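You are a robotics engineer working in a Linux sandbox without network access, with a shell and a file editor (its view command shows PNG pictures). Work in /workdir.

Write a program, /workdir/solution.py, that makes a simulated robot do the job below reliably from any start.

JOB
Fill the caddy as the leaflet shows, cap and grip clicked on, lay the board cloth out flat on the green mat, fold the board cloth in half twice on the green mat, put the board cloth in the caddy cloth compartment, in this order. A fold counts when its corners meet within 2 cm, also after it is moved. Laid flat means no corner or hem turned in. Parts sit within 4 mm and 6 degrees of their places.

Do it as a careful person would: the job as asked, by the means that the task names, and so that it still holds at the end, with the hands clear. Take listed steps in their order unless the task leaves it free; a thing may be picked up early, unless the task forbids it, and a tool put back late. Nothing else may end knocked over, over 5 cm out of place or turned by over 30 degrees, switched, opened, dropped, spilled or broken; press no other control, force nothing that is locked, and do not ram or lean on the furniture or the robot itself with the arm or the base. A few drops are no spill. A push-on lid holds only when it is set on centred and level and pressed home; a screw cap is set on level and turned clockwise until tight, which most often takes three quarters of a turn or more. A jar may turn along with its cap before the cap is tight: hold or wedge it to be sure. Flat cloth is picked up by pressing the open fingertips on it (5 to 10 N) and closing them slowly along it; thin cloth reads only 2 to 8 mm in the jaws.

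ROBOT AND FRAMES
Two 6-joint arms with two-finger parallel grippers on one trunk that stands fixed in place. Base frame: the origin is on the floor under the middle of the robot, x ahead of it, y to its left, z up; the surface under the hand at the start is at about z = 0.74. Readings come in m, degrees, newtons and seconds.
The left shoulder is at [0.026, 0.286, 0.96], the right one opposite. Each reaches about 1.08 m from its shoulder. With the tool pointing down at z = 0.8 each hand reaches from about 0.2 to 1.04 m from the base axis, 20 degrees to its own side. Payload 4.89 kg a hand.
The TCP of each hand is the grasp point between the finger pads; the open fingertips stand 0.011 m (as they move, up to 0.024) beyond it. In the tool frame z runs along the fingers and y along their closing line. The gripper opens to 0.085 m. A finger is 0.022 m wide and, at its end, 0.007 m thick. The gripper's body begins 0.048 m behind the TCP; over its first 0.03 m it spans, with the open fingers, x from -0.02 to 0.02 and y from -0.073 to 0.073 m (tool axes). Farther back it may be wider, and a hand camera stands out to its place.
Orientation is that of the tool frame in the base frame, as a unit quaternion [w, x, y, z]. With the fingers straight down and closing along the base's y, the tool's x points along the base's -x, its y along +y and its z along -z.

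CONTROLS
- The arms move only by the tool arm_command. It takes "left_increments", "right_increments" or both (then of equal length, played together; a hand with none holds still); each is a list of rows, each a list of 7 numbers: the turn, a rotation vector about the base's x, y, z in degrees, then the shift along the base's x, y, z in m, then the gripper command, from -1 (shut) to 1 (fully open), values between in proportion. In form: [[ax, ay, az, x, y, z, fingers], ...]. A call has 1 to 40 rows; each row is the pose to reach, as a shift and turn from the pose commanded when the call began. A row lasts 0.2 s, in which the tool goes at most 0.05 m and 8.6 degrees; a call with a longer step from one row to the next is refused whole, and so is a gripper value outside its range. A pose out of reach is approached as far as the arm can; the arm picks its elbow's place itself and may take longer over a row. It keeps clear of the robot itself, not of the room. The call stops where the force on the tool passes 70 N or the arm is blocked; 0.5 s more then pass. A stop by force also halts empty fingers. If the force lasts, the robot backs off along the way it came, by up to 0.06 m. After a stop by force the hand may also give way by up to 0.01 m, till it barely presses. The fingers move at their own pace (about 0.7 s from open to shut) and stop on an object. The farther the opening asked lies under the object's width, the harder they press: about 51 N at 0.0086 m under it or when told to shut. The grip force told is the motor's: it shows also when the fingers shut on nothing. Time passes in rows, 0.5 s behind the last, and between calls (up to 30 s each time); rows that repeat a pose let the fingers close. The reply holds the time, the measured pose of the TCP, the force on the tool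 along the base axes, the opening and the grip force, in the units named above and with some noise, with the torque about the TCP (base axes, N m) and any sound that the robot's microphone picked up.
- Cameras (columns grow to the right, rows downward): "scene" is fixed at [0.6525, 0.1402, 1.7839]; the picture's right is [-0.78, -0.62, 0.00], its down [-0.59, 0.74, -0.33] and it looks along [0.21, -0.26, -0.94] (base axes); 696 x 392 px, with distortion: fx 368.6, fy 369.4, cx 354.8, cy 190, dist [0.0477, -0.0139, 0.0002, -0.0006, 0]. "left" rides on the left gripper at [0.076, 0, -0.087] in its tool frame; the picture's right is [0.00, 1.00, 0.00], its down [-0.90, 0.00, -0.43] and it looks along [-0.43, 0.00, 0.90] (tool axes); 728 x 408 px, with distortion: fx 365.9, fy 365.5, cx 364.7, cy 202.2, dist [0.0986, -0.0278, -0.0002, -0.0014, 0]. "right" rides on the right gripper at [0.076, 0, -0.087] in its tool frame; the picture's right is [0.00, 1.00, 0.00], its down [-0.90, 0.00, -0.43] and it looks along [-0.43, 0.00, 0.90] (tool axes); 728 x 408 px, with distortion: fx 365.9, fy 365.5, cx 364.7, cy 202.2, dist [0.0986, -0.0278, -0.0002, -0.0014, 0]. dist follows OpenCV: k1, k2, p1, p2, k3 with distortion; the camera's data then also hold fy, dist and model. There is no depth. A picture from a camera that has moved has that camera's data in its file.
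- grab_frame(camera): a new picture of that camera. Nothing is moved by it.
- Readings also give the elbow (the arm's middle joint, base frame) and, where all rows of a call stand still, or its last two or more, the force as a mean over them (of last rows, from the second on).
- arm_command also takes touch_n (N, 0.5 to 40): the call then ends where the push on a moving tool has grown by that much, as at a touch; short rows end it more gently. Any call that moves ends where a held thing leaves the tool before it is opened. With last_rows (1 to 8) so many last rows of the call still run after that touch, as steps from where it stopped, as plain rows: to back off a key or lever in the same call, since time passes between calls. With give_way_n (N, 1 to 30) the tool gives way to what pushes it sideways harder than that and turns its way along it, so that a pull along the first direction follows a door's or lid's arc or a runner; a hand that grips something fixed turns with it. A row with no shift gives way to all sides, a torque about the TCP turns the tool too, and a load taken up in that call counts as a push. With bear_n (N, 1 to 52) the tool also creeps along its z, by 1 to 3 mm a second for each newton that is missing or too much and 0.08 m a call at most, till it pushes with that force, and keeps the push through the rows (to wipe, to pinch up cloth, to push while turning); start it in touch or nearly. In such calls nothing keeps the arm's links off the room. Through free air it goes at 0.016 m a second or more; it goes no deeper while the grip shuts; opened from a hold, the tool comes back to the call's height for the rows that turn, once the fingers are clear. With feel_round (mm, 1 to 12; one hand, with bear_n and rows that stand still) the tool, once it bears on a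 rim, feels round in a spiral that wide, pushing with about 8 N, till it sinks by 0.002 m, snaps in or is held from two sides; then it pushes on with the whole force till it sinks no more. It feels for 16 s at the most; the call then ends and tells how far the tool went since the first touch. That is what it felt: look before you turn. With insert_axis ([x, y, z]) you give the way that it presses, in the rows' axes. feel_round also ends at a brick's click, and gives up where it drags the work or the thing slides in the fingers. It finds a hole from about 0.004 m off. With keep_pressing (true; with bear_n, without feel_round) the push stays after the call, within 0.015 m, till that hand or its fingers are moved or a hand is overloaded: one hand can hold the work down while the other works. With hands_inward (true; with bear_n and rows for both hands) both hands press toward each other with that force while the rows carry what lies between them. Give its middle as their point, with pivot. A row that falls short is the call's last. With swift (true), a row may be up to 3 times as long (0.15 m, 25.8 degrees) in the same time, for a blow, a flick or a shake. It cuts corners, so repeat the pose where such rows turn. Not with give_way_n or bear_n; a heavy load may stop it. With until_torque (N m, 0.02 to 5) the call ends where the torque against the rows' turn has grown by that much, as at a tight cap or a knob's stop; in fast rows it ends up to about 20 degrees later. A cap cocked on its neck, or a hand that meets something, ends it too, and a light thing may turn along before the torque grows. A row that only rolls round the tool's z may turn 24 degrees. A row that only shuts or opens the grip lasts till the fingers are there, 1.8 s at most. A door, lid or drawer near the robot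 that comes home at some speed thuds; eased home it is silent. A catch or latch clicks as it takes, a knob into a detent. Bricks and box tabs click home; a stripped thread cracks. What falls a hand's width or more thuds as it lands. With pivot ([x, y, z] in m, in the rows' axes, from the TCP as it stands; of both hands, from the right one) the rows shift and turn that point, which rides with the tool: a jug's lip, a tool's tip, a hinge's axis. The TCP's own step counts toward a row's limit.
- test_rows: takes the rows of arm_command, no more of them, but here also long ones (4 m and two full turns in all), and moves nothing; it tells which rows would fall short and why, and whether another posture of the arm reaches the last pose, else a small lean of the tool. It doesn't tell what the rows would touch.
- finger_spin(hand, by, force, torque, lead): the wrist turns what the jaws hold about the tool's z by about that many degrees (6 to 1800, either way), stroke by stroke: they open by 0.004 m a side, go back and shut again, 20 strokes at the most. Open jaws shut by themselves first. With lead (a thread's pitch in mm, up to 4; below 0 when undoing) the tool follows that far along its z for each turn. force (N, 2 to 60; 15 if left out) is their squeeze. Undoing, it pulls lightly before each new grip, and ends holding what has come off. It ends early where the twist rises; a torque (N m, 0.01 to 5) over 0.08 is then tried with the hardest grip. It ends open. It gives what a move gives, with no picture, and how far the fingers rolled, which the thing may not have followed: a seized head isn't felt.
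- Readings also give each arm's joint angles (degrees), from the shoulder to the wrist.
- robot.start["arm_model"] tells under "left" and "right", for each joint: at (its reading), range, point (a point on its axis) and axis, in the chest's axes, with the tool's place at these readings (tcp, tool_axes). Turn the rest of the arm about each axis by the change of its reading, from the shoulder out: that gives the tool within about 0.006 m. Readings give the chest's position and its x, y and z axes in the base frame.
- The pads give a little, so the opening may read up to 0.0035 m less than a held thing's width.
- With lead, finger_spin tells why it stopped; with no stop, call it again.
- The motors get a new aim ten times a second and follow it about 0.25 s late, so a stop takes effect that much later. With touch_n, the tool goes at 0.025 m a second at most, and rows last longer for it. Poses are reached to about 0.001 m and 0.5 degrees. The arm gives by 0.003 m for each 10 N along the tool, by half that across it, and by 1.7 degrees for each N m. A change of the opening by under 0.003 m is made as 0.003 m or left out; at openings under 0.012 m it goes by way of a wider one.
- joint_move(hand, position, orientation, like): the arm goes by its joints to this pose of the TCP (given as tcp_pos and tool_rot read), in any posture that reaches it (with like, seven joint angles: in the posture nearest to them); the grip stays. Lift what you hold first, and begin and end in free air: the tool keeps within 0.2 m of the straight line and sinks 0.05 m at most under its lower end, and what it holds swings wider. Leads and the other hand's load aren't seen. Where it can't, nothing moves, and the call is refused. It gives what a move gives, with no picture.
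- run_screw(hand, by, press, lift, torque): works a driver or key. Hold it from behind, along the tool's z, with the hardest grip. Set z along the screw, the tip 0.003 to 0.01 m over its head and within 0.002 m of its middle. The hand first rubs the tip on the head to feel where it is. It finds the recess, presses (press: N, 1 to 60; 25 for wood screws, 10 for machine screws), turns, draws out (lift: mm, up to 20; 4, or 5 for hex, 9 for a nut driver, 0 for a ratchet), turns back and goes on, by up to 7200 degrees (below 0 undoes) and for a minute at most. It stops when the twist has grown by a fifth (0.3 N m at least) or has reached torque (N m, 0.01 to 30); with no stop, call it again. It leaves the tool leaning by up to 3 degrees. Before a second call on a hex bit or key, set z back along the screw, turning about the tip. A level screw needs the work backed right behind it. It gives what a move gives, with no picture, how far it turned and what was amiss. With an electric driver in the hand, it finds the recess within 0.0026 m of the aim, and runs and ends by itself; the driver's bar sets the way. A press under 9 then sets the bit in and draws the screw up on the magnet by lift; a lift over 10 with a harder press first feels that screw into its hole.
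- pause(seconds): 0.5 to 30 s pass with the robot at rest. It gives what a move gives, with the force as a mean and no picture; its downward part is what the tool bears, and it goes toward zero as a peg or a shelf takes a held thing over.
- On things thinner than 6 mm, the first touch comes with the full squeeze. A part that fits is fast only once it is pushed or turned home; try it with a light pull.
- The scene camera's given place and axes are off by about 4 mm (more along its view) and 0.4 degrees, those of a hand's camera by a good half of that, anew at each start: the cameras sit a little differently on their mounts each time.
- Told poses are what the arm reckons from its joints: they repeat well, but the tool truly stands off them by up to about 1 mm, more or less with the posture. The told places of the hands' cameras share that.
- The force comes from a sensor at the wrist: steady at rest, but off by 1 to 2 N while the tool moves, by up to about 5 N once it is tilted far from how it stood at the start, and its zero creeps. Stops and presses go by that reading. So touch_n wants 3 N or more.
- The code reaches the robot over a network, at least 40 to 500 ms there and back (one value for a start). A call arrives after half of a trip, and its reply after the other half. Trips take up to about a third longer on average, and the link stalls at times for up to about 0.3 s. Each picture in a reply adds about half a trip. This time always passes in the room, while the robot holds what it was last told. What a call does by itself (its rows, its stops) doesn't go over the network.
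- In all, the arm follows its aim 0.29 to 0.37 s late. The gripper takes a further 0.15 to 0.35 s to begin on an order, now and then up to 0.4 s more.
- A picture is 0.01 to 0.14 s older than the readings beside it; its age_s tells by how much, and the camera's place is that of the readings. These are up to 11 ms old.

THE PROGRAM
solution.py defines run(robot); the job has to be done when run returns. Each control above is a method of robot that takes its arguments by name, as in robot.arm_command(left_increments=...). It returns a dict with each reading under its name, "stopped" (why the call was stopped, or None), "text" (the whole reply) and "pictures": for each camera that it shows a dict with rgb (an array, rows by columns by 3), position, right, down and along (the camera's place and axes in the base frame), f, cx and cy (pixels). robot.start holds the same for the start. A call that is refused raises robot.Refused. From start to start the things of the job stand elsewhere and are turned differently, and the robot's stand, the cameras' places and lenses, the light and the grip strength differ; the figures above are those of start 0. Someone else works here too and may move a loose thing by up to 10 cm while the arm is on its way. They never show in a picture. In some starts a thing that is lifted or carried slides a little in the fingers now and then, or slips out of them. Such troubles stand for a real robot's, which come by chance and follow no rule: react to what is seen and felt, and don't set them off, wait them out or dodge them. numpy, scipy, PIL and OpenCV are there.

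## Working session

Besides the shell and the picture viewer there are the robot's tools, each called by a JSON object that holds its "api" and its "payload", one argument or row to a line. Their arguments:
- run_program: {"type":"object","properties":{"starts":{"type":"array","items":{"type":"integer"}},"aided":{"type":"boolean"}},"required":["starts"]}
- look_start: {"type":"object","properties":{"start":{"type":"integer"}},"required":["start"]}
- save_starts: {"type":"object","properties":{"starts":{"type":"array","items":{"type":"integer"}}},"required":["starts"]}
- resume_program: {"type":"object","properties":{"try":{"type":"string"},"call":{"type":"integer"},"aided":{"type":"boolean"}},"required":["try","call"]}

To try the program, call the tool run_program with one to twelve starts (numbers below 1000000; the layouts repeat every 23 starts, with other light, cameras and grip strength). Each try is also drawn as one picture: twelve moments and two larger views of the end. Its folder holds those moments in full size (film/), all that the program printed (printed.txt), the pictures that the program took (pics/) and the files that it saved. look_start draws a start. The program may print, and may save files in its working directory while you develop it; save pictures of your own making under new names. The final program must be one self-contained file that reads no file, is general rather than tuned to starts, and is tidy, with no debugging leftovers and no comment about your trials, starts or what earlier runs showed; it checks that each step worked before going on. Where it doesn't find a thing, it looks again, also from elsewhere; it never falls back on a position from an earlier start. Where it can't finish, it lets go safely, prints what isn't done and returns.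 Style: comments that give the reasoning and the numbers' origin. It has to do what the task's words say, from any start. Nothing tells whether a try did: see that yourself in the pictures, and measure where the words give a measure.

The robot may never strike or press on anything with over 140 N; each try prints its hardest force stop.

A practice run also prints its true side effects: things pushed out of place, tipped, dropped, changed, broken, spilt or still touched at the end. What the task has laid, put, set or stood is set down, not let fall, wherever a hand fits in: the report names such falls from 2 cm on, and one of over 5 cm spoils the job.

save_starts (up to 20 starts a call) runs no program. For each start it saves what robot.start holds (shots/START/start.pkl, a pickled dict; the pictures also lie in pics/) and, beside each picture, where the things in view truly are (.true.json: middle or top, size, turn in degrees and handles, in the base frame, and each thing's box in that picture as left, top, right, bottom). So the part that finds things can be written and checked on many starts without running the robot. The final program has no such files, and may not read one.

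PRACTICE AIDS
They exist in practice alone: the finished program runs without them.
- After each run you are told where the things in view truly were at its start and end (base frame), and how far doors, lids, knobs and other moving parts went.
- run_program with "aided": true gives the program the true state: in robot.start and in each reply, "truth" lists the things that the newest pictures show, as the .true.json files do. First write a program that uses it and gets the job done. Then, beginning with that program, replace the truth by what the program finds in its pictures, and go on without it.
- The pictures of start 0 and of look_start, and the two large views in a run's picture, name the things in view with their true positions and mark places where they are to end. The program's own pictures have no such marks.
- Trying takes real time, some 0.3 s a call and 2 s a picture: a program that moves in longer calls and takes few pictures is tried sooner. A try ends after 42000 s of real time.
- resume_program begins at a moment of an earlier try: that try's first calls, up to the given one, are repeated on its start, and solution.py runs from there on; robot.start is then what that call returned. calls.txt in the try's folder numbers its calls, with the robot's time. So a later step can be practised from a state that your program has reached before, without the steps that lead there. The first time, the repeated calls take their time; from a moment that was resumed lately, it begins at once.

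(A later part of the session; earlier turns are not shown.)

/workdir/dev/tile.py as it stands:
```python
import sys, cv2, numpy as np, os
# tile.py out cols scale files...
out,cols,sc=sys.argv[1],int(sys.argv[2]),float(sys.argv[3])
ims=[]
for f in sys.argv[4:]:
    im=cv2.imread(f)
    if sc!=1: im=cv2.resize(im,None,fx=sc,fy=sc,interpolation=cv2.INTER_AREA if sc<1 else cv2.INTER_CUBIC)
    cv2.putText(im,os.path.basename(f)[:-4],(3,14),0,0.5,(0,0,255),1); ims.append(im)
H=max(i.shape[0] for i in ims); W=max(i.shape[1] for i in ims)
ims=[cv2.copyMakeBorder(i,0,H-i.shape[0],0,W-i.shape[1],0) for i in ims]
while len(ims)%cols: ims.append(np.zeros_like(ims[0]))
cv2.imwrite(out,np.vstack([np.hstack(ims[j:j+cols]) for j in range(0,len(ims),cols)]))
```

```bash
cd /workdir && cat src/d_kit.py src/t_truth.py; cat dev/v.py dev/build.sh
```

```text
# ---------------------------------------------------------------- filling the caddy

CLEAR_Z = TABLE + 0.155   # the pens, tallest on the table, reach up 0.14
AMPLE = 0.012             # room beyond this is not worth a more awkward pose


def choose(hand, P, R, cost, gap, balls, load=None):
    """The best of these hand poses, and a straight way from it up above everything.

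    `load` is a held Thing in the tool's frame. Returns (index, way up, room) or None.
    """
    index = np.flatnonzero(in_reach(hand, P, R) & (lowest(P, R, gap) > TABLE + 0.0015))
    if not len(index):
        return None
    balls = balls[norm(balls[:, :2] - P[:, :2].mean(0)) < 0.3]
    index = index[np.argsort(cost[index])][:4000]
    room = np.concatenate([clearance(hand, P[part], R[part], gap, balls)
                           for part in np.array_split(index, len(index) // 400 + 1)])

    def price(k, room):
        return cost[k] + 8000 * np.maximum(AMPLE - room, 0)

    best = None
    slants = grid([0, -0.015, -0.035, -0.06, -0.1], [0, -0.03, 0.03, -0.08, 0.08])
    shares = np.linspace(0.12, 1, 8)
    for j in np.argsort(price(index, room))[:40]:
        k = index[j]
        if best and price(k, room[j]) >= best[0]:
            break
        carried = np.empty((0, 4))
        if load is not None:
            carried = Thing(load.name, P[k] + R[k] @ load.p, R[k] @ load.R).balls()
        bottom = min([lowest(P[k], R[k], gap), *(carried[:, 2] - carried[:, 3])])
        for slant in slants:
            way = at(slant, max(CLEAR_Z - bottom, 0.03))
            path, same = P[k] + shares[:, None] * way, np.repeat(R[k][None], len(shares), 0)
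            if not in_reach(hand, path, same).all():
                continue
            free = min(room[j], clearance(hand, path, same, gap, balls).min())
            if load is not None:
                free = min(free, *(0.006 + room_between(carried + [*(share * way), 0], balls)
                                   for share in shares[1:]))
            total = price(k, free) + 60 * norm(slant)
            if best is None or total < best[0]:
                best = (total, k, way, free)
    return best[1:] if best else None


class Kit:
    """Puts the parts into the caddy with the right hand."""

    def __init__(self, arms, eyes):
        self.arms, self.eyes = arms, eyes
        self.things = eyes.things

    def travel(self, pose, gap=None):
        """Go to a pose above everything, from another such pose."""
        if gap is not None:
            self.arms.gap[RIGHT] = gap
        if not self.arms.move(RIGHT, pose, hold=1):
            raise Trouble('the hand was stopped on its way')

    # ---- taking

    def grasps(self, part):
        """Hand poses that take a standing part, their costs, and which of them hold it squarely."""
        shape = part.shape
        if shape.length:
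            # The jaws close across a box; it comes round to them if they are a little askew.
            skew, lean, roll, flip, back = grid(
                np.arange(-30, 31, 6), np.arange(-54, 55, 3), [0, -8, 8], [0, 180], [0, 0.02, 0.035]).T
            axis = wrap(part.yaw, 180)
            spin, gap = axis + skew, shape.width + 0.022
            cost = abs(skew) + 300 * back
            centre = part.p - back[:, None] * at(heading(axis), 0)
        else:
            spin, lean, roll, flip = grid(
                np.arange(-110, 111, 5), np.arange(0, 61, 3), [0, -8, 8, -16, 16], [0, 180]).T
            skew, gap = 0 * spin, shape.width + 0.014
            cost, centre = 0.02 * abs(spin), np.tile(part.p, (len(spin), 1))
        R = tool(spin, lean, roll) @ rz(flip)
        square = (skew == 0) & (roll == 0)
        cost = cost + 0.3 * abs(lean) + abs(roll) + 15 * ~square
        # The pads' middle, 5 mm beyond the TCP, goes on the part's axis.
        P = centre - 0.005 * R[:, :, 2] * [1, 1, 0]
        if shape.grip_z:
            P[:, 2] += shape.grip_z
        else:
            # Low parts are held by their upper part, so that the fingers clear their seat.
            slope = tip(shape.width) * R[:, 2, 2] - 0.011 * abs(R[:, 2, 0])
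            P[:, 2] += np.where(square & (abs(lean) < 25), 0.006, 0.003) - slope + gap / 2 * abs(R[:, 2, 1])
        return P, R, cost + 0.02 * abs(posture(RIGHT, P, R)[1]), gap, square

    def plan_take(self, part):
        P, R, cost, gap, square = self.grasps(part)
        if part.name in PENS:
            cost = cost + 30 * (R[:, 2, 2] < -0.97)   # a lean of 14 degrees reaches every hole
        found = choose(RIGHT, P, R, cost, gap, self.eyes.obstacles(part.name))
        if found is None:
            return None
        k = found[0]
        load = Thing(part.name, R[k].T @ (part.p - P[k]), R[k].T @ part.R)
        found = choose(RIGHT, P[[k]], R[[k]], cost[[k]], gap, self.eyes.obstacles(part.name), load) or found
        return P[k], R[k], gap, found[1], found[2], square[k]

    def take(self, name):
        """Grip a part and lift it clear. Returns it in the tool's frame, and if it sits squarely."""
        arms = self.arms
        part = self.eyes.find(name)
        plan = self.plan_take(part)
        if plan is None or plan[4] < 0.002:
            raise Trouble(f'no room to take the {name}')
        p, R, gap, way, room, square = plan
        dbg('take', name, part.p, 'lean %.0f' % np.degrees(np.arccos(-R[2, 2])), 'roll %.0f' % posture(RIGHT, p, R)[1], way, room, square)  #DBG
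        self.travel((p + way, R), gap)
        before = part.p
        part = self.eyes.find(name)
        p = p + part.p - before
        arms.move(RIGHT, (p + 0.03 * unit(way), R), step=0.035)
        arms.move(RIGHT, (p, R), touch_n=6)
        dbg('  at', arms.pos(RIGHT) - p, arms.force(RIGHT))  #DBG
        arms.grip({RIGHT: part.shape.width - 0.007}, rows=2, hold=2)
        dbg('  held', arms.opening(RIGHT), arms.last['right_grasp_force'], arms.force(RIGHT), arms.pos(RIGHT) - p)  #DBG
        if abs(arms.opening(RIGHT) - part.shape.width + 0.001) > 0.004:
            raise Trouble(f'the jaws missed the {name}')
        load = Thing(name, R.T @ (part.p - p), R.T @ part.R)
        first = 0.032 if name in PENS else 0.004    # straight up out of its hole
        arms.move(RIGHT, (p + first * UP, R), (p + way, R), step=0.03)
        self.eyes.in_hand(load)  #DBG
        return load, square

    # ---- putting

    def plan_put(self, load, goal, skip=()):
        """The hand pose that holds the load at its goal, and the way down to it."""
        shape = load.shape
        turns = np.array([0., 180.]) if shape.length else np.arange(0., 360., 5)
        R = goal.R @ rz(turns) @ load.R.T
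        P = goal.p - R @ load.p
        cost = 0.05 * abs(posture(RIGHT, P, R)[1] - posture(RIGHT, *self.arms.pose(RIGHT))[1])
        found = choose(RIGHT, P, R, cost, shape.width + 0.01, self.eyes.obstacles(load.name, *skip), load)
        if found is None or found[2] < 0.002:
            return None
        return P[found[0]], R[found[0]], found[1]

    def let_go(self, load, way):
        arms = self.arms
        arms.grip({RIGHT: load.shape.width + 0.01}, hold=1)
        p = arms.pos(RIGHT)
        arms.move(RIGHT, (p + 0.015 * UP, None), (p + way, None), step=0.03)

    def free_spot(self, name):
        spots = grid(np.arange(0.66, 0.87, 0.02), np.arange(-0.7, -0.1, 0.02), [TABLE])
        balls = self.eyes.obstacles(name)
        free = (norm(spots[:, None, :2] - balls[:, :2]) - balls[:, 3]).min(1)
        caddy = self.things['caddy']
        free[(abs((spots - caddy.p) @ caddy.R)[:, :2] < CADDY_HALF).all(1)] = 0
        free[self.eyes.on_mat(spots, 0.07)] = 0
        return spots[np.argmax(np.minimum(free, 0.13) - 0.05 * norm(spots - [0.78, -0.4, TABLE]))]

    def set_down(self, load):
        """Stand the held part on a free spot nearby, to take it again more squarely."""
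        arms = self.arms
        now = arms.rot(RIGHT) @ load.R
        goal = Thing(load.name, self.free_spot(load.name), rz(bearing(now[:, 0])))
        plan = self.plan_put(load, goal)
        if plan is None:
            raise Trouble(f'no room to set the {load.name} down')
        p, R, way = plan
        self.travel((p + way, R))
        arms.move(RIGHT, (p + 0.015 * UP, R), step=0.035)
        arms.move(RIGHT, (p - 0.01 * UP, R), touch_n=3)
        dbg('  set down', load.name, goal.p, arms.pos(RIGHT) - p)  #DBG
        self.let_go(load, way)
        self.things[load.name] = goal

    def seat(self, name):
        """Where a part belongs, and how deep it sinks on its way there."""
        caddy = self.things['caddy']
        if name == 'pad':
            return Thing(name, caddy.place(RECESS), caddy.R), CADDY_TOP - RECESS[2]
        if name == 'bottle':
            return Thing(name, caddy.place(BOTTLE_HOLE), caddy.R), CADDY_TOP - BOTTLE_HOLE[2]
        if name in PENS:
            hole = PEN_HOLES[self.eyes.dots.index(name)]
            return Thing(name, caddy.place(hole), caddy.R), CADDY_TOP - hole[2]
        if name == 'grip':
            pad = self.things['pad']
            return Thing(name, pad.place([0, 0, 0.016]), pad.R), 0.007
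        bottle = self.things['bottle']
        return Thing(name, bottle.place([0, 0, 0.091]), bottle.R), 0.025

    def insert(self, load):
        arms, name = self.arms, load.name
        under = {'grip': ('pad',), 'cap': ('bottle',)}.get(name, ())
        plan = self.plan_put(load, self.seat(name)[0], ('caddy', *under))
        if plan is None:
            return False
        p, R, way = plan
        dbg('put', name, p, 'roll %.0f' % posture(RIGHT, p, R)[1], way)  #DBG
        self.travel((p + way, R))
        self.eyes.find('caddy')
        goal, depth = self.seat(name)
        p, R, way = self.plan_put(load, goal, ('caddy', *under))
        arms.move(RIGHT, (p + way, R), (p + (depth + 0.02) * UP, R), (p + (depth + 0.005) * UP, R), step=0.03, hold=2)
        self.eyes.in_hand(load)  #DBG
        stop = 0.003 if name == 'pad' else -0.004
        arms.move(RIGHT, (p + stop * UP, R), touch_n=5)
        dbg('  touch', name, arms.pos(RIGHT) - p, arms.force(RIGHT))  #DBG
        if under or arms.pos(RIGHT)[2] - p[2] > depth - 0.003:
            arms.heard = ''
            arms.send({RIGHT: [arms.pose(RIGHT)] * 5}, bear_n=48 if under else 8, feel_round=4, insert_axis=[0, 0, -1])
            dbg('  felt', name, arms.pos(RIGHT) - p, arms.force(RIGHT), arms.opening(RIGHT), arms.last['text'][:600].split('time:')[0])  #DBG
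            arms.shift(RIGHT, 0.0 * UP, hold=2)
            dbg('  after', arms.pos(RIGHT) - p, arms.force(RIGHT))  #DBG
        self.let_go(load, way)
        self.things[name] = goal
        self.eyes.report(name, goal)  #DBG
        return True

    def fit(self, name):
        load, square = self.take(name)
        if not (square and self.insert(load)):
            self.set_down(load)
            load, square = self.take(name)
            if not self.insert(load):
                raise Trouble(f'no room to put the {name} in')

    # ---- the caddy

    def slide_caddy(self, stops):
        """Hold the compartment's wall and slide the caddy through these (x, y, yaw)."""
        arms, caddy = self.arms, self.things['caddy']
        holds = [(caddy.place([x, y, 0.037]), spin) for x, y, spin in
                 [(-0.1025, -0.02, 90), (0.1025, -0.02, 90), (-0.1025, -0.09, 90), (0.1025, -0.09, 90),
                  (0, -0.1535, 0)]]
        P = np.array([p for p, _ in holds for _ in range(14)])
        R = np.array([tool(caddy.yaw + spin + flip, lean) for _, spin in holds
                      for flip in (0, 180) for lean in (0, -10, 10, -20, 20, -30, 30)])
        cost = 100 * (1 + R[:, 2, 2]) + 30 * norm(P - caddy.p)
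        poses, start = [], np.array([*caddy.p[:2], caddy.yaw])
        for stop in stops:
            stop = np.array([*stop[:2], start[2] + wrap(stop[2] - start[2])])
            count = int(max(norm(stop[:2] - start[:2]) / 0.02, abs(stop[2] - start[2]) / 6)) + 1
            poses += [start + (stop - start) * k / count for k in range(1, count + 1)]
            start = stop
        moved = [(at(s, caddy.p[2]) + (P - caddy.p) @ rz(s[2] - caddy.yaw).T, rz(s[2] - caddy.yaw) @ R)
                 for s in poses]
        rolls = np.array([posture(RIGHT, *pose)[1] for pose in [(P, R), *moved]])
        fine = np.all([in_reach(RIGHT, *pose) for pose in moved], 0) & (abs(np.diff(rolls, axis=0)).max(0) < 90)
        found = fine.any() and choose(RIGHT, P[fine], R[fine], cost[fine], 0.03, self.eyes.obstacles('caddy'))
        if not found:
            raise Trouble('no hold on the caddy')
        k, way = np.flatnonzero(fine)[found[0]], found[1]
        self.travel((P[k] + way, R[k]), 0.03)
        arms.move(RIGHT, (P[k] + 0.03 * UP, R[k]), step=0.035)
        arms.move(RIGHT, (P[k], R[k]), touch_n=6)
        arms.grip({RIGHT: 0}, rows=2, hold=2)
        dbg('wall', arms.opening(RIGHT), arms.force(RIGHT), arms.pos(RIGHT) - P[k])  #DBG
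        arms.move(RIGHT, *[(p[k], r[k]) for p, r in moved], step=0.021, hold=2)
        dbg('slid', arms.force(RIGHT), arms.torque(RIGHT))  #DBG
        arms.grip({RIGHT: 0.03}, hold=1)
        p = arms.pos(RIGHT)
        arms.move(RIGHT, (p + 0.03 * UP, None), (p + [-0.02, 0, 0.155], None))
        self.things['caddy'] = Thing('caddy', at(start, caddy.p[2]), rz(start[2]))
        self.eyes.find('caddy')
        dbg('caddy', start, self.things['caddy'].p, self.things['caddy'].yaw)  #DBG

    def draw_caddy_near(self):
        """Slide the caddy, past the loose parts, until an upright hand reaches its block."""
        caddy = self.things['caddy']
        others = self.eyes.obstacles('caddy')
        now = min(room_between(caddy.balls(), others), 0.012) - 0.002
        best = None
        for by in grid(np.arange(-0.16, 0.01, 0.02), np.arange(-0.1, 0.11, 0.02), [0]):
            far = [norm((caddy.place(spot) + by - BASE[RIGHT])[:2]) - limit for spot, limit in
                   [(RECESS, 0.87), (BOTTLE_HOLE, 0.87), (PEN_HOLES[0], 0.935), (PEN_HOLES[3], 0.935)]]
            cost = norm(by) + 10 * max(0, *far)
            # Its middle stays well on the table.
            if caddy.p[0] + by[0] > 0.7 and (best is None or cost < best[0]) and all(
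                    room_between(caddy.balls() + [*(by * share), 0], others) > now
                    for share in (0.25, 0.5, 0.75, 1)):
                best = (cost, by)
        if best and norm(best[1]) > 0.005:
            self.slide_caddy([(*(caddy.p + best[1])[:2], caddy.yaw)])

    def fill(self):
        self.draw_caddy_near()
        order = ['pad', 'grip', 'bottle', 'cap', *PENS]
        while order:
            name = order[0]
            plan = self.plan_take(self.things[name])
            if plan is None or plan[4] < 0.004:
                # Pens that box a part in have to go first.
                name = min((pen for pen in order if pen in PENS), default=name,
                           key=lambda pen: norm(self.things[pen].p - self.things[name].p))
                dbg('boxed in', order[0], loud=True)  #DBG
            self.fit(name)
            order.remove(name)

    def park_caddy(self):
        """Slide the caddy off the mat and turn its compartment toward the robot."""
        caddy, y = self.things['caddy'], self.eyes.mat[1]
        self.slide_caddy([(0.73, y - 0.365, caddy.yaw), (0.73, y - 0.365, -90), (0.755, y - 0.295, -90)])
class TrueEyes:
    NAMES = {'kit caddy': 'caddy', 'eraser pad': 'pad', 'eraser grip': 'grip', 'cleaner bottle': 'bottle', 'spray cap': 'cap'}
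    def __init__(s, arms):
        s.arms = arms; s.things = {}; s.dots = list(PENS); s.T = {}
        s.read(arms.robot.start['truth'])
    def read(s, truth):
        pens = [t for t in truth if t['name'] == 'kit pen']
        for t in truth:
            if t['name'] == 'green mat': s.mat = np.array(t['top'])
            n = s.NAMES.get(t['name'])
            if t['name'] == 'kit pen':
                if not hasattr(s, 'mat'): s.mat = np.array([u for u in truth if u['name'] == 'green mat'][0]['top'])
                k = (s.mat[1] - 0.444 - t['centre'][1]) / 0.046
                if abs(t['centre'][0] - 0.945) < 0.01 and abs(k - round(k)) < 0.2 and 0 <= round(k) < 4: n = ['blue pen', 'green pen', 'black pen', 'red pen'][round(k)]
            if n:
                s.T[n] = t; z = t['foot_top_z'][0] if n != 'caddy' else t['centre'][2] - 0.018
                th = Thing(n, at(t['centre'], z), rz(t['yaw']))
                if n in s.things and norm(s.things[n].p - th.p) > 0.01: dbg('MOVED', n, s.things[n].p, th.p, t['tilt'], loud=s.loud)
                s.things[n] = th
    loud = False
    def survey(s):
        for y, spin in ((-0.6, 90), (-0.33, 90), (-0.06, 90), (-0.33, -90)):
            R = tool(spin, -25.5); s.arms.move(RIGHT, (np.array([0.85, y, 1.13]) - R @ CAMERA, R), hold=1); s.arms.picture(RIGHT); s.read(s.arms.truth)
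    def find(s, name):
        s.arms.picture(RIGHT); s.read(s.arms.truth); return s.things[name]
    def on_mat(s, p, margin): return (abs(p[..., :2] - s.mat[:2]) < np.array([0.183, 0.167]) + margin).all(-1)
    def obstacles(s, *skip):
        B = [t.balls() for n, t in s.things.items() if n not in skip]
        B.append(balls_along([0.945], s.mat[1] - np.arange(0.435, 0.6, 0.013), [TABLE + 0.015], 0.019))
        x0 = max([1.05] + [t.p[0] + 0.03 for n, t in s.things.items() if t.p[1] > s.mat[1] - 0.38])
        for z in np.arange(0.01, 0.27, 0.04): B.append(balls_along([x0 + 0.02 + z * 0.7], s.mat[1] + np.arange(-0.38, 0.06, 0.04), [TABLE + z], 0.02))
        return np.vstack(B)
    def in_hand(s, load):
        s.arms.picture(RIGHT); p, R = s.arms.pose(RIGHT); w = Thing(load.name, p + R @ load.p, R @ load.R); c = w.place([0, 0, (0.023 if load.name == 'pad' else load.shape.height) / 2])
        t = min((t for t in s.arms.truth if 'tilt' in t), key=lambda t: norm(t['centre'] - c), default=None)
        if t: e = R.T @ (t['centre'] - c); dbg('  inhand', load.name, 'tool err', e, 'tilt', t['tilt'], 'gap', s.arms.opening(RIGHT), loud=norm(e) > 0.002 or t['tilt'] > 2)
    def report(s, name, goal):
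        s.arms.picture(RIGHT); s.read(s.arms.truth); c = s.things['caddy']
        t = min((t for t in s.arms.truth if 'tilt' in t), key=lambda t: norm(t['centre'] - goal.place([0, 0, goal.shape.height / 2])))
        dbg('  placed', name, c.R.T @ (t['centre'] - c.p), 'foot', t['foot_top_z'], 'tilt', t['tilt'], 'yaw', wrap(t['yaw'] - c.yaw, 180) if goal.shape.length else '')
        return t
def run(robot):
    arms = Arms(robot); eyes = TrueEyes(arms); kit = Kit(arms, eyes)
    arms.move(LEFT, ([0.55, 0.55, 1.02], tool()))
    eyes.survey(); kit.fill(); kit.park_caddy()
    arms.move(RIGHT, ([0.6, -0.45, 1.02], tool()))
import glob,sys,os,pickle,time
for f in ('a_base','b_things','c_see'): exec(open(f'/workdir/src/{f}.py').read())
def dbg(*a,loud=False): print(*a)
def load(f,mount):
    d=pickle.load(open(f[:-4]+'.pkl','rb')); d['rgb']=cv2.imread(f[:-4]+'.png')[:,:,::-1]; st=d['state']; h=d['camera']
    hand=None if h=='scene' else (np.array(st[h+'_tcp_pos']),Rotation.from_quat(np.roll(st[h+'_tool_rot'],-1)).as_matrix(),st[h+'_finger_gap'])
    P=Picture(d,mount,hand); P.name=os.path.basename(f)[:-4]; return P
def pics(run,ids,mount): return [load(glob.glob(f'/workdir/runs/{run}/v{i:03d}_*.png')[0],mount) for i in ids]
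def draw(P,things=(),fingers=True):
    im=np.clip(P.rgb[:,:,::-1]*190,0,255).astype(np.uint8).copy()
    if fingers: cv2.drawContours(im,cv2.findContours(1-P.free,cv2.RETR_LIST,cv2.CHAIN_APPROX_NONE)[0],-1,(255,0,255),1)
    for t in things:
        for pts,c in t.pieces():
            o=P.outline(t,pts,c,2.5,P.free)
            if o is None: continue
            for q,d in zip(P.project(t.place(o[0])),o[2]): cv2.circle(im,tuple(q.round().astype(int).tolist()),1,(0,255,0) if abs(d)<1.2 else (0,0,255),-1)
    cv2.putText(im,P.name,(3,14),0,0.5,(0,0,255),1); return im
def sheet(ims,cols,sc=1,out='/workdir/dev/a.png'):
    ims=[cv2.resize(i,None,fx=sc,fy=sc,interpolation=cv2.INTER_AREA) for i in ims]
    H=max(i.shape[0] for i in ims); W=max(i.shape[1] for i in ims); ims=[cv2.copyMakeBorder(i,0,H-i.shape[0],0,W-i.shape[1],0) for i in ims]
    while len(ims)%cols: ims.append(ims[0]*0)
    cv2.imwrite(out,np.vstack([np.hstack(ims[j:j+cols]) for j in range(0,len(ims),cols)]))
#!/bin/bash
# build.sh files... -> solution.py
cd /workdir/src; for f in "$@"; do cat $f; echo; echo; done > ../solution.py; python3 -m py_compile ../solution.py && wc -l ../solution.py
```

View /workdir/start0/pics/000_scene.png

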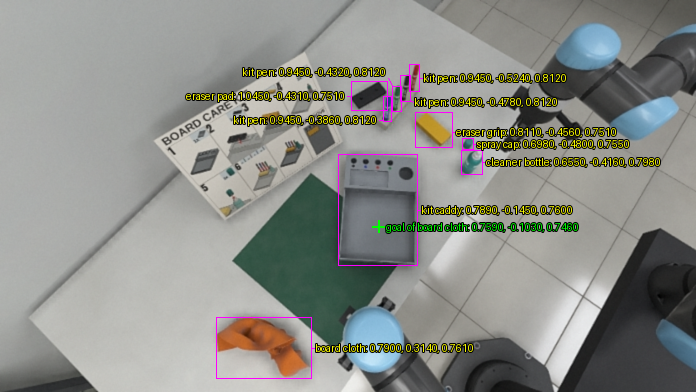

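```bash
cd /workdir && ls runs | tail -20 && ls runs/041_start22 | head -30 && cat runs/041_start22/log.txt | cut -c1-260 | head -150; cat dev/lay.py
```

```text
024_start9
025_start9
026_start9
027_start9
028_start9
029_start9
030_start9
031_start9
032_start9
033_start9
034_start9
035_start9
036_start9
037_start9
038_start9
039_start9
040_start22
041_start0
041_start22
041_start7
calls.txt
film
film.png
log.txt
pics
printed.txt
solution.py
v001_right.pkl
v001_right.png
v002_right.pkl
v002_right.png
v003_right.pkl
v003_right.png
v004_right.pkl
v004_right.png
v005_right.pkl
v005_right.png
v006_right.pkl
v006_right.png
v007_right.pkl
v007_right.png
v008_right.pkl
v008_right.png
v009_right.pkl
v009_right.png
v010_right.pkl
v010_right.png
v011_right.pkl
v011_right.png
v012_right.pkl
  pic v001_right 7.5000
  pic v002_right 10.6000
   ! 12.8000 right hand out of reach, approached as far as the arm can: row 5 (row 5: joint 3 at its end (1 is at the shoulder); short by 0.039 m and 0.0 degrees)
  pic v003_right 12.8000
  pic v004_right 20.9000
wall 0.0040 [ 0.46 -0.54  0.16] [ 0.0004 -0.0003  0.0005]
slid [ 3.1   1.17 -0.26] [ 0.13 -0.07 -0.4 ]
  pic v005_right 37.5000
caddy [  0.768  -0.12  -70.   ] [ 0.77  -0.119  0.741] -71.0000
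  pic v006_right 37.5000
take pad [ 0.645 -0.319  0.74 ] lean 0 roll -44 [0.   0.   0.15] 0.0131 False
  pic v007_right 43.2000
  at [ 0.     -0.0001  0.0003] [ 0.  -0.1 -0.1]
  held 0.0473 36.0000 [-0.3  -0.12  1.64] [ 0.0002 -0.0002  0.0011]
  pic v008_right 52.1000
  inhand pad tool err [0.0015 0.0002 0.0015] tilt 1 gap 0.0473
  set down pad [ 0.68 -0.58  0.74] [0.0005 0.0003 0.0009]
  pic v009_right 62.0000
take pad [ 0.679 -0.578  0.74 ] lean 0 roll -20 [0.   0.   0.15] 0.0828 True
  pic v010_right 64.2000
  at [-0.0003  0.0002  0.0004] [-0.1 -0.1  0.1]
  held 0.0468 35.9000 [0.28 0.03 0.04] [-0.0003  0.0003  0.0006]
  pic v011_right 73.0000
  inhand pad tool err [-0.0007  0.0004  0.0007] tilt 0 gap 0.0468
put pad [ 0.8359 -0.0601  0.7966] roll -87 [0.    0.    0.121]
  pic v012_right 78.0000
MOVED pad [ 0.679 -0.578  0.74 ] [ 0.836 -0.06   0.889] 1
  pic v013_right 80.8000
  inhand pad tool err [-0.0001 -0.0003  0.0006] tilt 0 gap 0.0468
  touch pad [0.0004 0.0001 0.0043] [ 0.  -0.3  4. ]
  pic v014_right 85.9000
  placed pad [-0.0343  0.0816  0.044 ] foot [0.772, 0.797] tilt 1 yaw 0.0000
  pic v015_right 85.9000
take grip [ 0.831 -0.327  0.74 ] lean 0 roll -57 [0.   0.   0.15] 0.0458 True
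  pic v016_right 89.8000
  at [-0.0002 -0.0004 -0.0002] [-0.3  0.6  0.3]
  held 0.0468 35.6000 [ 0.19 -0.07 -0.06] [-0.0002 -0.0004 -0.0003]
  pic v017_right 98.9000
  inhand grip tool err [-0.0006 -0.0006 -0.0005] tilt 0 gap 0.0468
put grip [ 0.836  -0.06    0.8156] roll -87 [0.    0.    0.102]
  pic v018_right 102.2000
MOVED grip [ 0.831 -0.327  0.74 ] [ 0.835 -0.061  0.889] 0
  pic v019_right 104.7000
  inhand grip tool err [-0.0009  0.      0.0001] tilt 0 gap 0.0468
  touch grip [0.0003 0.0001 0.0015] [-0.1 -0.8  2.1]
   ! 124.0000 the right tool went since the first touch: [-0.0007, 0.0, -0.0002]
  felt grip [0.     0.0005 0.001 ] [ 0.1  -0.34  7.54] 0.0468 
  after [0.     0.0005 0.001 ] [-1.62  1.21  8.96]
  pic v020_right 129.1000
  placed grip [-0.0322  0.082   0.059 ] foot [0.789, 0.812] tilt 1 yaw 0.0000
  pic v021_right 129.1000
take bottle [ 0.842 -0.543  0.74 ] lean 0 roll 9 [0.    0.    0.173] 0.0672 True
  pic v022_right 135.1000
  at [-0.0003 -0.0007 -0.0003] [ 0.1 -0.2  0.5]
  held 0.0384 32.5000 [ 0.25 -0.4   0.37] [-0.0003 -0.0006 -0.    ]
  pic v023_right 143.7000
  inhand bottle tool err [ 0.0008  0.0002 -0.0011] tilt 1 gap 0.0384
put bottle [ 0.8879 -0.1549  0.823 ] roll 10 [0.    0.    0.166]
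  pic v024_right 146.8000
MOVED bottle [ 0.842 -0.543  0.74 ] [ 0.887 -0.155  0.914] 0
  pic v025_right 149.6000
  inhand bottle tool err [ 0.0005  0.     -0.0002] tilt 0 gap 0.0384
  touch bottle [ 0.0005 -0.0006 -0.0013] [ 0.8 -0.1  0.3]
  pic v026_right 156.6000
  placed bottle [0.0742 0.1021 0.063 ] foot [0.746, 0.862] tilt 1 yaw 
  pic v027_right 156.6000
take cap [ 0.68  -0.435  0.74 ] lean 0 roll 14 [0.     0.     0.1555] 0.1237 True
  pic v028_right 160.1000
  at [0.0005 0.     0.0006] [ 0.4 -0.6 -0.1]
  held 0.0248 35.1000 [ 0.13 -0.51 -0.1 ] [ 0.0005 -0.0001  0.0008]
  pic v029_right 169.1000
  inhand cap tool err [ 0.001  -0.      0.0013] tilt 1 gap 0.0248
put cap [ 0.888  -0.155   0.8672] roll 13 [0.     0.     0.0585]
  pic v030_right 172.2000
MOVED cap [ 0.68  -0.435  0.74 ] [ 0.887 -0.155  0.895] 0
  pic v031_right 174.3000
  inhand cap tool err [ 0.0015 -0.0004  0.0007] tilt 0 gap 0.0239
  touch cap [ 0.0001 -0.0007  0.0106] [-0.3 -0.2  0.1]
   ! 194.7000 the right tool went since the first touch: [-0.0003, -0.0008, 0.0002]
  felt cap [ 0.0004 -0.0015  0.0018] [ 1.19 -0.22  7.49] 0.0239 
  after [ 0.0004 -0.0015  0.0018] [1.83 0.26 7.69]
  pic v032_right 199.7000
  placed cap [0.0751 0.1049 0.112 ] foot [0.838, 0.869] tilt 1 yaw 
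  pic v033_right 199.7000
take black pen [ 0.945 -0.428  0.745] lean 15 roll -53 [0.   0.   0.15] 0.0123 True
  pic v034_right 204.8000
  at [ 0.0002 -0.     -0.0005] [-0.1 -0.6 -0.3]
  held 0.0155 35.1000 [ 0.28 -0.45 -0.14] [ 0.0002 -0.0001 -0.0002]
  pic v035_right 213.6000
  inhand black pen tool err [ 0.0003 -0.     -0.0004] tilt 0 gap 0.0155
put black pen [0.8675 0.0046 0.868 ] roll -33 [0.    0.    0.148]
  pic v036_right 217.2000
  pic v037_right 220.0000
  inhand black pen tool err [ 0.0005 -0.0001 -0.0011] tilt 1 gap 0.0155
  touch black pen [ 0.0001 -0.001   0.0005] [ 0.7 -0.8  2.7]
  pic v038_right 226.7000
  placed black pen [-0.0817  0.1338  0.074 ] foot [0.748, 0.882] tilt 1 yaw 
  pic v039_right 226.7000
take blue pen [ 0.945 -0.336  0.745] lean 15 roll -54 [0.   0.   0.15] 0.0141 True
  pic v040_right 230.7000
  at [ 0.0003  0.0003 -0.0001] [ 0.3 -0.5  0. ]
  held 0.0160 35.0000 [ 0.23 -0.21 -0.08] [0.0003 0.0002 0.0001]
  pic v041_right 239.9000
  inhand blue pen tool err [-0.0004 -0.0005  0.0001] tilt 0 gap 0.0160
put blue pen [ 0.8801 -0.0317  0.868 ] roll 80 [-0.015 -0.03   0.148]
  pic v042_right 246.7000
  pic v043_right 249.5000
  inhand blue pen tool err [-0.      0.0004  0.0002] tilt 0 gap 0.0160
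  touch blue pen [0.0006 0.0001 0.0292] [ 0.2 -0.3 -0.1]
   ! 270.4000 the right tool went since the first touch: [0.0005, 0.0001, -0.001]
  felt blue pen [ 0.0007 -0.0001 -0.0003] [-0.37 -0.56  7.55] 0.0155 
  after [ 0.0008 -0.0001 -0.0003] [-6.37  0.83 10.68]
  pic v044_right 276.2000
  placed blue pen [-0.0457  0.1347  0.073 ] foot [0.747, 0.881] tilt 1 yaw 
  pic v045_right 276.2000
take red pen [ 0.945 -0.474  0.745] lean 15 roll 2 [0.   0.   0.15] 0.0141 True
  pic v046_right 282.0000
  at [-0.0005 -0.0001 -0.0001] [0.3 0.  0.3]
  held 0.0155 32.1000 [ 0.56 -0.08  0.46] [-0.0005 -0.      0.    ]
  pic v047_right 290.8000
  inhand red pen tool err [-0.0005  0.0004 -0.0004] tilt 0 gap 0.0155
put red pen [ 0.8897 -0.063   0.868 ] roll 89 [-0.035  0.     0.148]
  pic v048_right 296.6000
  pic v049_right 299.4000
  inhand red pen tool err [-0.0005  0.0004  0.0043] tilt 0 gap 0.0155
  touch red pen [ 0.0003 -0.0004  0.0043] [ 0.1 -0.3  1.8]
  pic v050_right 305.8000
  placed red pen [-0.0106  0.1347  0.073 ] foot [0.747, 0.881] tilt 0 yaw 
  pic v051_right 305.8000
take green pen [ 0.945 -0.382  0.745] lean 15 roll 1 [0.   0.   0.15] 0.0140 True
  pic v052_right 311.6000
  at [ 0.0002 -0.0003 -0.0002] [ 0.3 -0.4  0.5]
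  held 0.0160 35.5000 [ 0.26 -0.23  0.58] [ 0.0002 -0.0003 -0.0001]
  pic v053_right 320.5000
  inhand green pen tool err [-0.0001  0.0003  0.0003] tilt 0 gap 0.0160
put green pen [ 0.9021 -0.0974  0.868 ] roll 87 [-0.035  0.     0.148]
  pic v054_right 325.7000
  pic v055_right 328.5000
  inhand green pen tool err [-0.0001 -0.0003 -0.0002] tilt 0 gap 0.0160
  touch green pen [ 0.0001  0.0004 -0.0007] [0.3 0.1 0.9]
  pic v056_right 335.2000
  placed green pen [0.0264 0.134  0.073 ] foot [0.747, 0.881] tilt 1 yaw 
wall 0.0040 [-0.31  0.36  0.22] [-0.0001  0.      0.    ]
slid [-0.47 -0.3  -0.03] [-0.05  0.04 -0.15]
  pic v057_right 355.4000
MOVED bottle [ 0.891 -0.151  0.746] [ 0.86  -0.263  0.745] 0
MOVED pad [ 0.834 -0.058  0.772] [ 0.838 -0.155  0.771] 0
MOVED cap [ 0.891 -0.152  0.838] [ 0.86  -0.262  0.837] 0
MOVED grip [ 0.834 -0.058  0.789] [ 0.838 -0.155  0.787] 0
caddy [  0.755  -0.187 -90.   ] [ 0.756 -0.188  0.74 ] -90.0000
import json,numpy as np,cv2,glob
def truth(s):
    out=[];seen=set()
    for c in ('scene','right','left'):
        d=json.load(open(f'/workdir/shots/{s}/pics/000_{c}.true.json'))
        for t in (d if isinstance(d,list) else d.get('things',d)):
            k=(t['name'],tuple(t.get('centre',t.get('top'))))
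            if k not in seen: seen.add(k); out.append(t)
    return out
if __name__=='__main__':
    S=330; ims=[]
    for s in range(23):
        T=truth(s); im=np.full((260,360,3),235,np.uint8)
        px=lambda p:(int((0.42-p[1])*S*0.95),int((1.33-p[0])*S*0.95))
        for r in (0.92,1.03):
            for by in (-0.42,0.42): cv2.circle(im,px((0.06,by)),int(r*S*0.95),(200,200,255) if by<0 else (255,200,200),1)
        cv2.line(im,px((0.585,1)),px((0.585,-1)),(0,0,0),1)
        col={'green mat':(90,150,70),'kit caddy':(140,140,140),'eraser pad':(0,0,0),'eraser grip':(0,200,240),'cleaner bottle':(160,150,0),'spray cap':(255,100,0),'kit pen':(0,0,255),'caddy cloth compartment':(190,190,190)}
        for n in ('green mat','kit caddy','caddy cloth compartment','eraser pad','eraser grip','cleaner bottle','spray cap','kit pen'):
            for t in T:
                if t['name']!=n: continue
                c=np.array(t.get('centre',t.get('top'))[:2]); a=np.radians(t['yaw']); M=np.array([[np.cos(a),-np.sin(a)],[np.sin(a),np.cos(a)]]); h=np.array(t['size'][:2])/2
                if n in('cleaner bottle','spray cap','kit pen'): cv2.circle(im,px(c),int(h[0]*S),col[n],-1)
                else: cv2.fillPoly(im,[np.array([px(c+M@(h*q)) for q in [(1,1),(1,-1),(-1,-1),(-1,1)]])],col[n])
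        for t in T:
            if t['name']=='board cloth': cv2.fillPoly(im,[np.array([px(q) for q in t['corners']])],(30,120,240))
        cv2.putText(im,str(s),(5,20),0,0.7,(0,0,0),2); cv2.rectangle(im,(0,0),(359,259),(0,0,0),1); ims.append(im)
        g=lambda n:[t for t in T if t['name']==n]
        print(s,*[(n[-4:],g(n)[0].get('centre',g(n)[0].get('top'))[:2],g(n)[0]['yaw']) if g(n) else None for n in ('green mat','kit caddy','eraser pad','eraser grip')],*[g(n)[0]['centre'][:2] if g(n) else None for n in ('cleaner bottle','spray cap')])
    ims+= [ims[0]*0]*2
    cv2.imwrite('/workdir/dev/a.png',np.vstack([np.hstack(ims[j:j+5]) for j in range(0,25,5)]))
```

```bash
cd /workdir && cat dev/v1.py dev/v2.py dev/v3.py; python3 dev/lay.py | cut -c1-220; cat runs/041_start22/calls.txt | head -5; python3 dev/tile.py dev/b.png 2 0.9 runs/041_start22/v001_right.png runs/041_start22/v002_right.png runs/041_start22/v003_right.png runs/041_start22/v004_right.png runs/041_start22/v012_right.png runs/041_start22/v013_right.png
```

```text
exec(open('/workdir/dev/v.py').read())
ims=[]
for run in ('041_start0','041_start7','041_start22'):
    mount=np.zeros(6); P=pics(run,[1,2,3,4],mount)
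    plan=Plan([0.58,-0.85],[1.25,0.3],0.003); t=time.time()
    im=np.zeros(plan.xy.shape[:2]+(3,),np.uint8)
    for c,hs,col in [('grey',[0.776,0.76],(120,120,120)),('mat',[0.742],(0,90,0)),('black',[0.756],(255,255,255)),('yellow',[0.762],(0,255,255)),('teal',[0.755,0.768],(255,255,0)),('teal',[0.78,0.815],(255,0,255)),('red',[0.83,0.85,0.87],(0,0,255)),('green',[0.83,0.85,0.87],(0,255,0)),('blue',[0.83,0.85,0.87],(255,0,0)),('black',[0.83,0.85,0.87],(0,128,255))]:
        im[plan.votes(P,c,hs)>0.55]=col
    print(time.time()-t)
    ims.append(cv2.resize(im[::-1,::-1],None,fx=1.8,fy=1.8,interpolation=0))
    T=P[0].data['truth']+P[1].data['truth']+P[2].data['truth']; c=[t for t in T if t['name']=='kit caddy'][0]
    cad=Thing('caddy',at(c['centre'],0.741),rz(c['yaw'])); t=time.time()
    cad=fit(cad,P,NEARLY_LEVEL,calibrate=True,reaches=(8,5,3,2.5,2.5)); print(run,cad.p,cad.yaw,c['centre'],c['yaw'],cad.match,cad.seen,mount,time.time()-t)
    th=[cad]
    for n,k in (('pad','eraser pad'),('grip','eraser grip'),('bottle','cleaner bottle'),('cap','spray cap')):
        c=[t for t in T if t['name']==k][0]; o=fit(Thing(n,at(c['centre'],0.74)+[0.004,-0.003,0],rz(c['yaw']+4)),P,STANDING); th.append(o)
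        print('  ',n,(o.p-at(c['centre'],0.74))*1000,round(wrap(o.yaw-c['yaw'],180),1),round(o.match,2),o.seen,round(o.views,1))
    ims+=[draw(P[1],th),draw(pics(run,[11 if run=='041_start0' else 13],mount)[0])]
sheet(ims,3,0.9)
exec(open('/workdir/dev/v.py').read())
run='041_start22'; mount=np.zeros(6); P=pics(run,[1,2,3,4,5],mount)
cad=fit(Thing('caddy',[0.828,-0.1,0.741],rz(-70)),P,NEARLY_LEVEL,calibrate=True)
def zoom(P,t,half=90):
    u,v=P.project(t.middle).round().astype(int); im=np.clip(P.rgb[:,:,::-1]*190,0,255).astype(np.uint8)
    M=np.array([[1,0,half-u],[0,1,half-v]],float)*3.; M[:,2]+=1; im=cv2.warpAffine(im,M,(half*6,half*6),flags=cv2.INTER_CUBIC)
    for pts,c in t.pieces():
        o=P.outline(t,pts,c,2.5,P.free)
        if o is None: continue
        for q,d in zip(P.project(t.place(o[0])),o[2]): cv2.circle(im,tuple((q*3+M[:,2]).round().astype(int).tolist()),1,(0,255,0) if abs(d)<1.2 else (0,0,255),-1)
    return im
def old(n):
    d=pickle.load(open('/workdir/runs/040_start22/v_%s.pkl'%n,'rb')); return Picture(d,mount)
ims=[]
Q=[old('04_pad2'),old('03_pad'),old('05_cap')]; t=fit(Thing('pad',[0.645,-0.319,0.74],rz(151)),Q,STANDING); print(t.p,t.match); ims+=[zoom(q,t,100) for q in Q[:1]+Q[2:]]
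Q=[old('08_bottle')]+pics(run,[22],mount); t=fit(Thing('bottle',[0.842,-0.543,0.74]),Q,STANDING); print(t.p,t.match); ims+=[zoom(q,t,100) for q in Q]
Q=[old('09_pens')]+pics(run,[34],mount); t=fit(Thing('black pen',[0.945,-0.428,0.745],sunk=0.028),Q,STANDING); print(t.p,t.match); ims+=[zoom(q,t,100) for q in Q]
sheet(ims,3,1)
exec(open('/workdir/dev/v.py').read())
from scipy.optimize import minimize
run='041_start22'; mount=np.zeros(6); P=pics(run,[1,2,3,4,5],mount)
def old(n):
    d=pickle.load(open('/workdir/runs/040_start22/v_%s.pkl'%n,'rb')); return Picture(d,mount)
import sys
C=[old('00_blk'),old('01_blk2'),old('02_blk3')]
cad=fit(Thing('caddy',[0.828,-0.1,0.741],rz(-70)),P+C,NEARLY_LEVEL,calibrate=True,reaches=(8,5,3,2.5,2.5)); print(cad.p,turn_of(cad.R),cad.match,mount)
# per-mark corrections
for k,m in enumerate(CADDY_MARKS):
    A=[];r=[]
    for q in P+C:
        o=q.outline(cad,m,'mark',2.5,q.free)
        if o is None: continue
        l,n,d=o[:3]; c=m.mean(0); uv=q.project(cad.place(l))
        J=np.stack([((q.project(cad.place(l+e*1e-4))-uv)*n).sum(1)/1e-4 for e in (np.array([1,0,0]),np.array([0,1,0]),unit(l-c))],1); ok=abs(d)<1.5; A.append(J[ok]); r.append(d[ok])
    print(k,(np.linalg.lstsq(np.vstack(A),np.concatenate(r),rcond=None)[0]*1000).round(2))
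Q=[old('04_pad2'),old('03_pad'),old('05_cap'),old('06_cap2')]+pics(run,[2,3,4,7],mount)
def cost(x):
    L,W,H,ins,hp=x/1000
    SHAPES['pad'].outline=np.vstack([grid([-L,L],[-W,W],[hp,H]),grid([-L+ins,L-ins],[-W+ins,W-ins],[0])])
    t=fit(Thing('pad',[0.645,-0.319,0.74],rz(151)),Q,(0.05,0.05,1e-5,0.01,0.01,20),reaches=(5,3))
    d=np.concatenate([o[2] for o in (q.outline(t,t.shape.outline,'black',3,q.free) for q in Q) if o is not None]); return np.minimum(np.nan_to_num(d,nan=2)**2,4).mean()
r=minimize(cost,[54.5,23.5,15.5,1,7],method='Nelder-Mead',options=dict(maxfev=200,initial_simplex=np.array([54.5,23.5,15.5,1,7])+np.vstack([np.zeros(5),np.diag([-.5,-.5,-1,1,-2])]))); print(r.x,r.fun)
0 (' mat', [0.835, 0.058], -90.0) ('addy', [0.789, -0.145], -145.0) (' pad', [1.045, -0.431], 72.0) ('grip', [0.811, -0.456], -10.0) [0.655, -0.416] [0.698, -0.48]
1 (' mat', [0.835, 0.108], -90.0) ('addy', [0.814, -0.057], -106.0) (' pad', [0.701, -0.431], -91.0) ('grip', [1.088, -0.351], 43.0) [0.83, -0.413] [0.903, -0.46]
2 (' mat', [0.835, 0.108], -90.0) ('addy', [0.76, -0.118], -177.0) (' pad', [0.825, -0.399], -119.0) ('grip', [0.737, -0.581], 166.0) [0.968, -0.253] [1.024, -0.455]
3 (' mat', [0.835, 0.208], -90.0) ('addy', [0.765, -0.004], -161.0) (' pad', [0.697, -0.271], -45.0) ('grip', [0.875, -0.49], -152.0) [0.837, -0.258] [1.033, -0.386]
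4 (' mat', [0.835, 0.108], -90.0) ('addy', [0.798, -0.118], -111.0) (' pad', [0.85, -0.508], -65.0) ('grip', [0.757, -0.37], -161.0) [0.866, -0.329] [1.013, -0.329]
5 (' mat', [0.835, 0.008], -90.0) ('addy', [0.852, -0.216], 103.0) (' pad', [0.814, -0.468], 1.0) ('grip', [0.866, -0.66], -68.0) [0.652, -0.519] [0.998, -0.539]
6 (' mat', [0.835, 0.108], -90.0) ('addy', [0.814, -0.053], -120.0) (' pad', [1.009, -0.597], -135.0) ('grip', [0.786, -0.541], -32.0) [1.032, -0.283] [0.739, -0.352]
7 (' mat', [0.835, 0.108], -90.0) ('addy', [0.852, -0.168], 89.0) (' pad', [0.667, -0.383], -44.0) ('grip', [0.817, -0.414], -89.0) [0.76, -0.556] [0.872, -0.501]
8 (' mat', [0.835, 0.058], -90.0) ('addy', [0.857, -0.108], -107.0) (' pad', [0.755, -0.52], 29.0) ('grip', [0.825, -0.339], -177.0) [1.132, -0.404] [1.059, -0.447]
9 (' mat', [0.835, 0.008], -90.0) ('addy', [0.881, -0.304], -89.0) (' pad', [0.653, -0.49], -156.0) ('grip', [0.789, -0.506], -138.0) [0.956, -0.623] [1.027, -0.49]
10 (' mat', [0.835, 0.108], -90.0) ('addy', [0.822, -0.1], -106.0) (' pad', [0.779, -0.343], 131.0) ('grip', [0.724, -0.5], -1.0) [1.066, -0.397] [0.922, -0.547]
11 (' mat', [0.835, 0.108], -90.0) ('addy', [0.781, -0.127], 167.0) (' pad', [0.756, -0.466], 89.0) ('grip', [1.066, -0.376], -135.0) [0.87, -0.523] [0.966, -0.162]
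12 (' mat', [0.835, 0.058], -90.0) ('addy', [0.853, -0.157], 156.0) (' pad', [0.718, -0.5], -18.0) ('grip', [0.686, -0.398], -14.0) [1.102, -0.404] [0.838, -0.606]
13 (' mat', [0.835, 0.108], -90.0) ('addy', [0.765, -0.077], -157.0) (' pad', [0.7, -0.323], -18.0) ('grip', [0.837, -0.413], 146.0) [0.974, -0.558] [0.797, -0.525]
14 (' mat', [0.835, 0.108], -90.0) ('addy', [0.879, -0.101], 162.0) (' pad', [0.641, -0.366], 87.0) ('grip', [0.819, -0.423], 100.0) [0.699, -0.504] [1.026, -0.375]
15 (' mat', [0.835, 0.108], -90.0) ('addy', [0.804, -0.075], -117.0) (' pad', [0.724, -0.311], 73.0) ('grip', [0.875, -0.367], 83.0) [1.066, -0.413] [0.892, -0.27]
16 (' mat', [0.835, 0.108], -90.0) ('addy', [0.861, -0.049], -146.0) (' pad', [0.708, -0.369], -89.0) ('grip', [0.734, -0.497], -98.0) [1.096, -0.428] [1.03, -0.331]
17 (' mat', [0.835, 0.058], -90.0) ('addy', [0.802, -0.192], -113.0) (' pad', [0.636, -0.46], 87.0) ('grip', [0.78, -0.587], 138.0) [0.94, -0.602] [0.831, -0.431]
18 (' mat', [0.835, 0.108], -90.0) ('addy', [0.794, -0.119], -112.0) (' pad', [0.74, -0.369], 91.0) ('grip', [0.854, -0.412], -12.0) [1.045, -0.321] [1.022, -0.413]
19 (' mat', [0.835, 0.108], -90.0) ('addy', [0.745, -0.111], -170.0) (' pad', [1.04, -0.467], -120.0) ('grip', [0.77, -0.488], 153.0) [0.865, -0.376] [0.687, -0.394]
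20 (' mat', [0.835, 0.108], -90.0) ('addy', [0.876, -0.032], -152.0) (' pad', [0.681, -0.345], 91.0) ('grip', [0.797, -0.384], 154.0) [1.022, -0.536] [0.875, -0.475]
21 (' mat', [0.835, 0.058], -90.0) ('addy', [0.804, -0.158], -97.0) (' pad', [0.782, -0.405], 174.0) ('grip', [0.836, -0.644], -23.0) [1.039, -0.176] [0.745, -0.338]
22 (' mat', [0.835, 0.108], -90.0) ('addy', [0.828, -0.1], -70.0) (' pad', [0.645, -0.319], 151.0) ('grip', [0.831, -0.327], -60.0) [0.842, -0.543] [0.68, -0.435]
1 2.8 s arm_command
2 7.5 s arm_command
3 7.7 s grab_frame
4 10.6 s arm_command
5 10.8 s grab_frame
```

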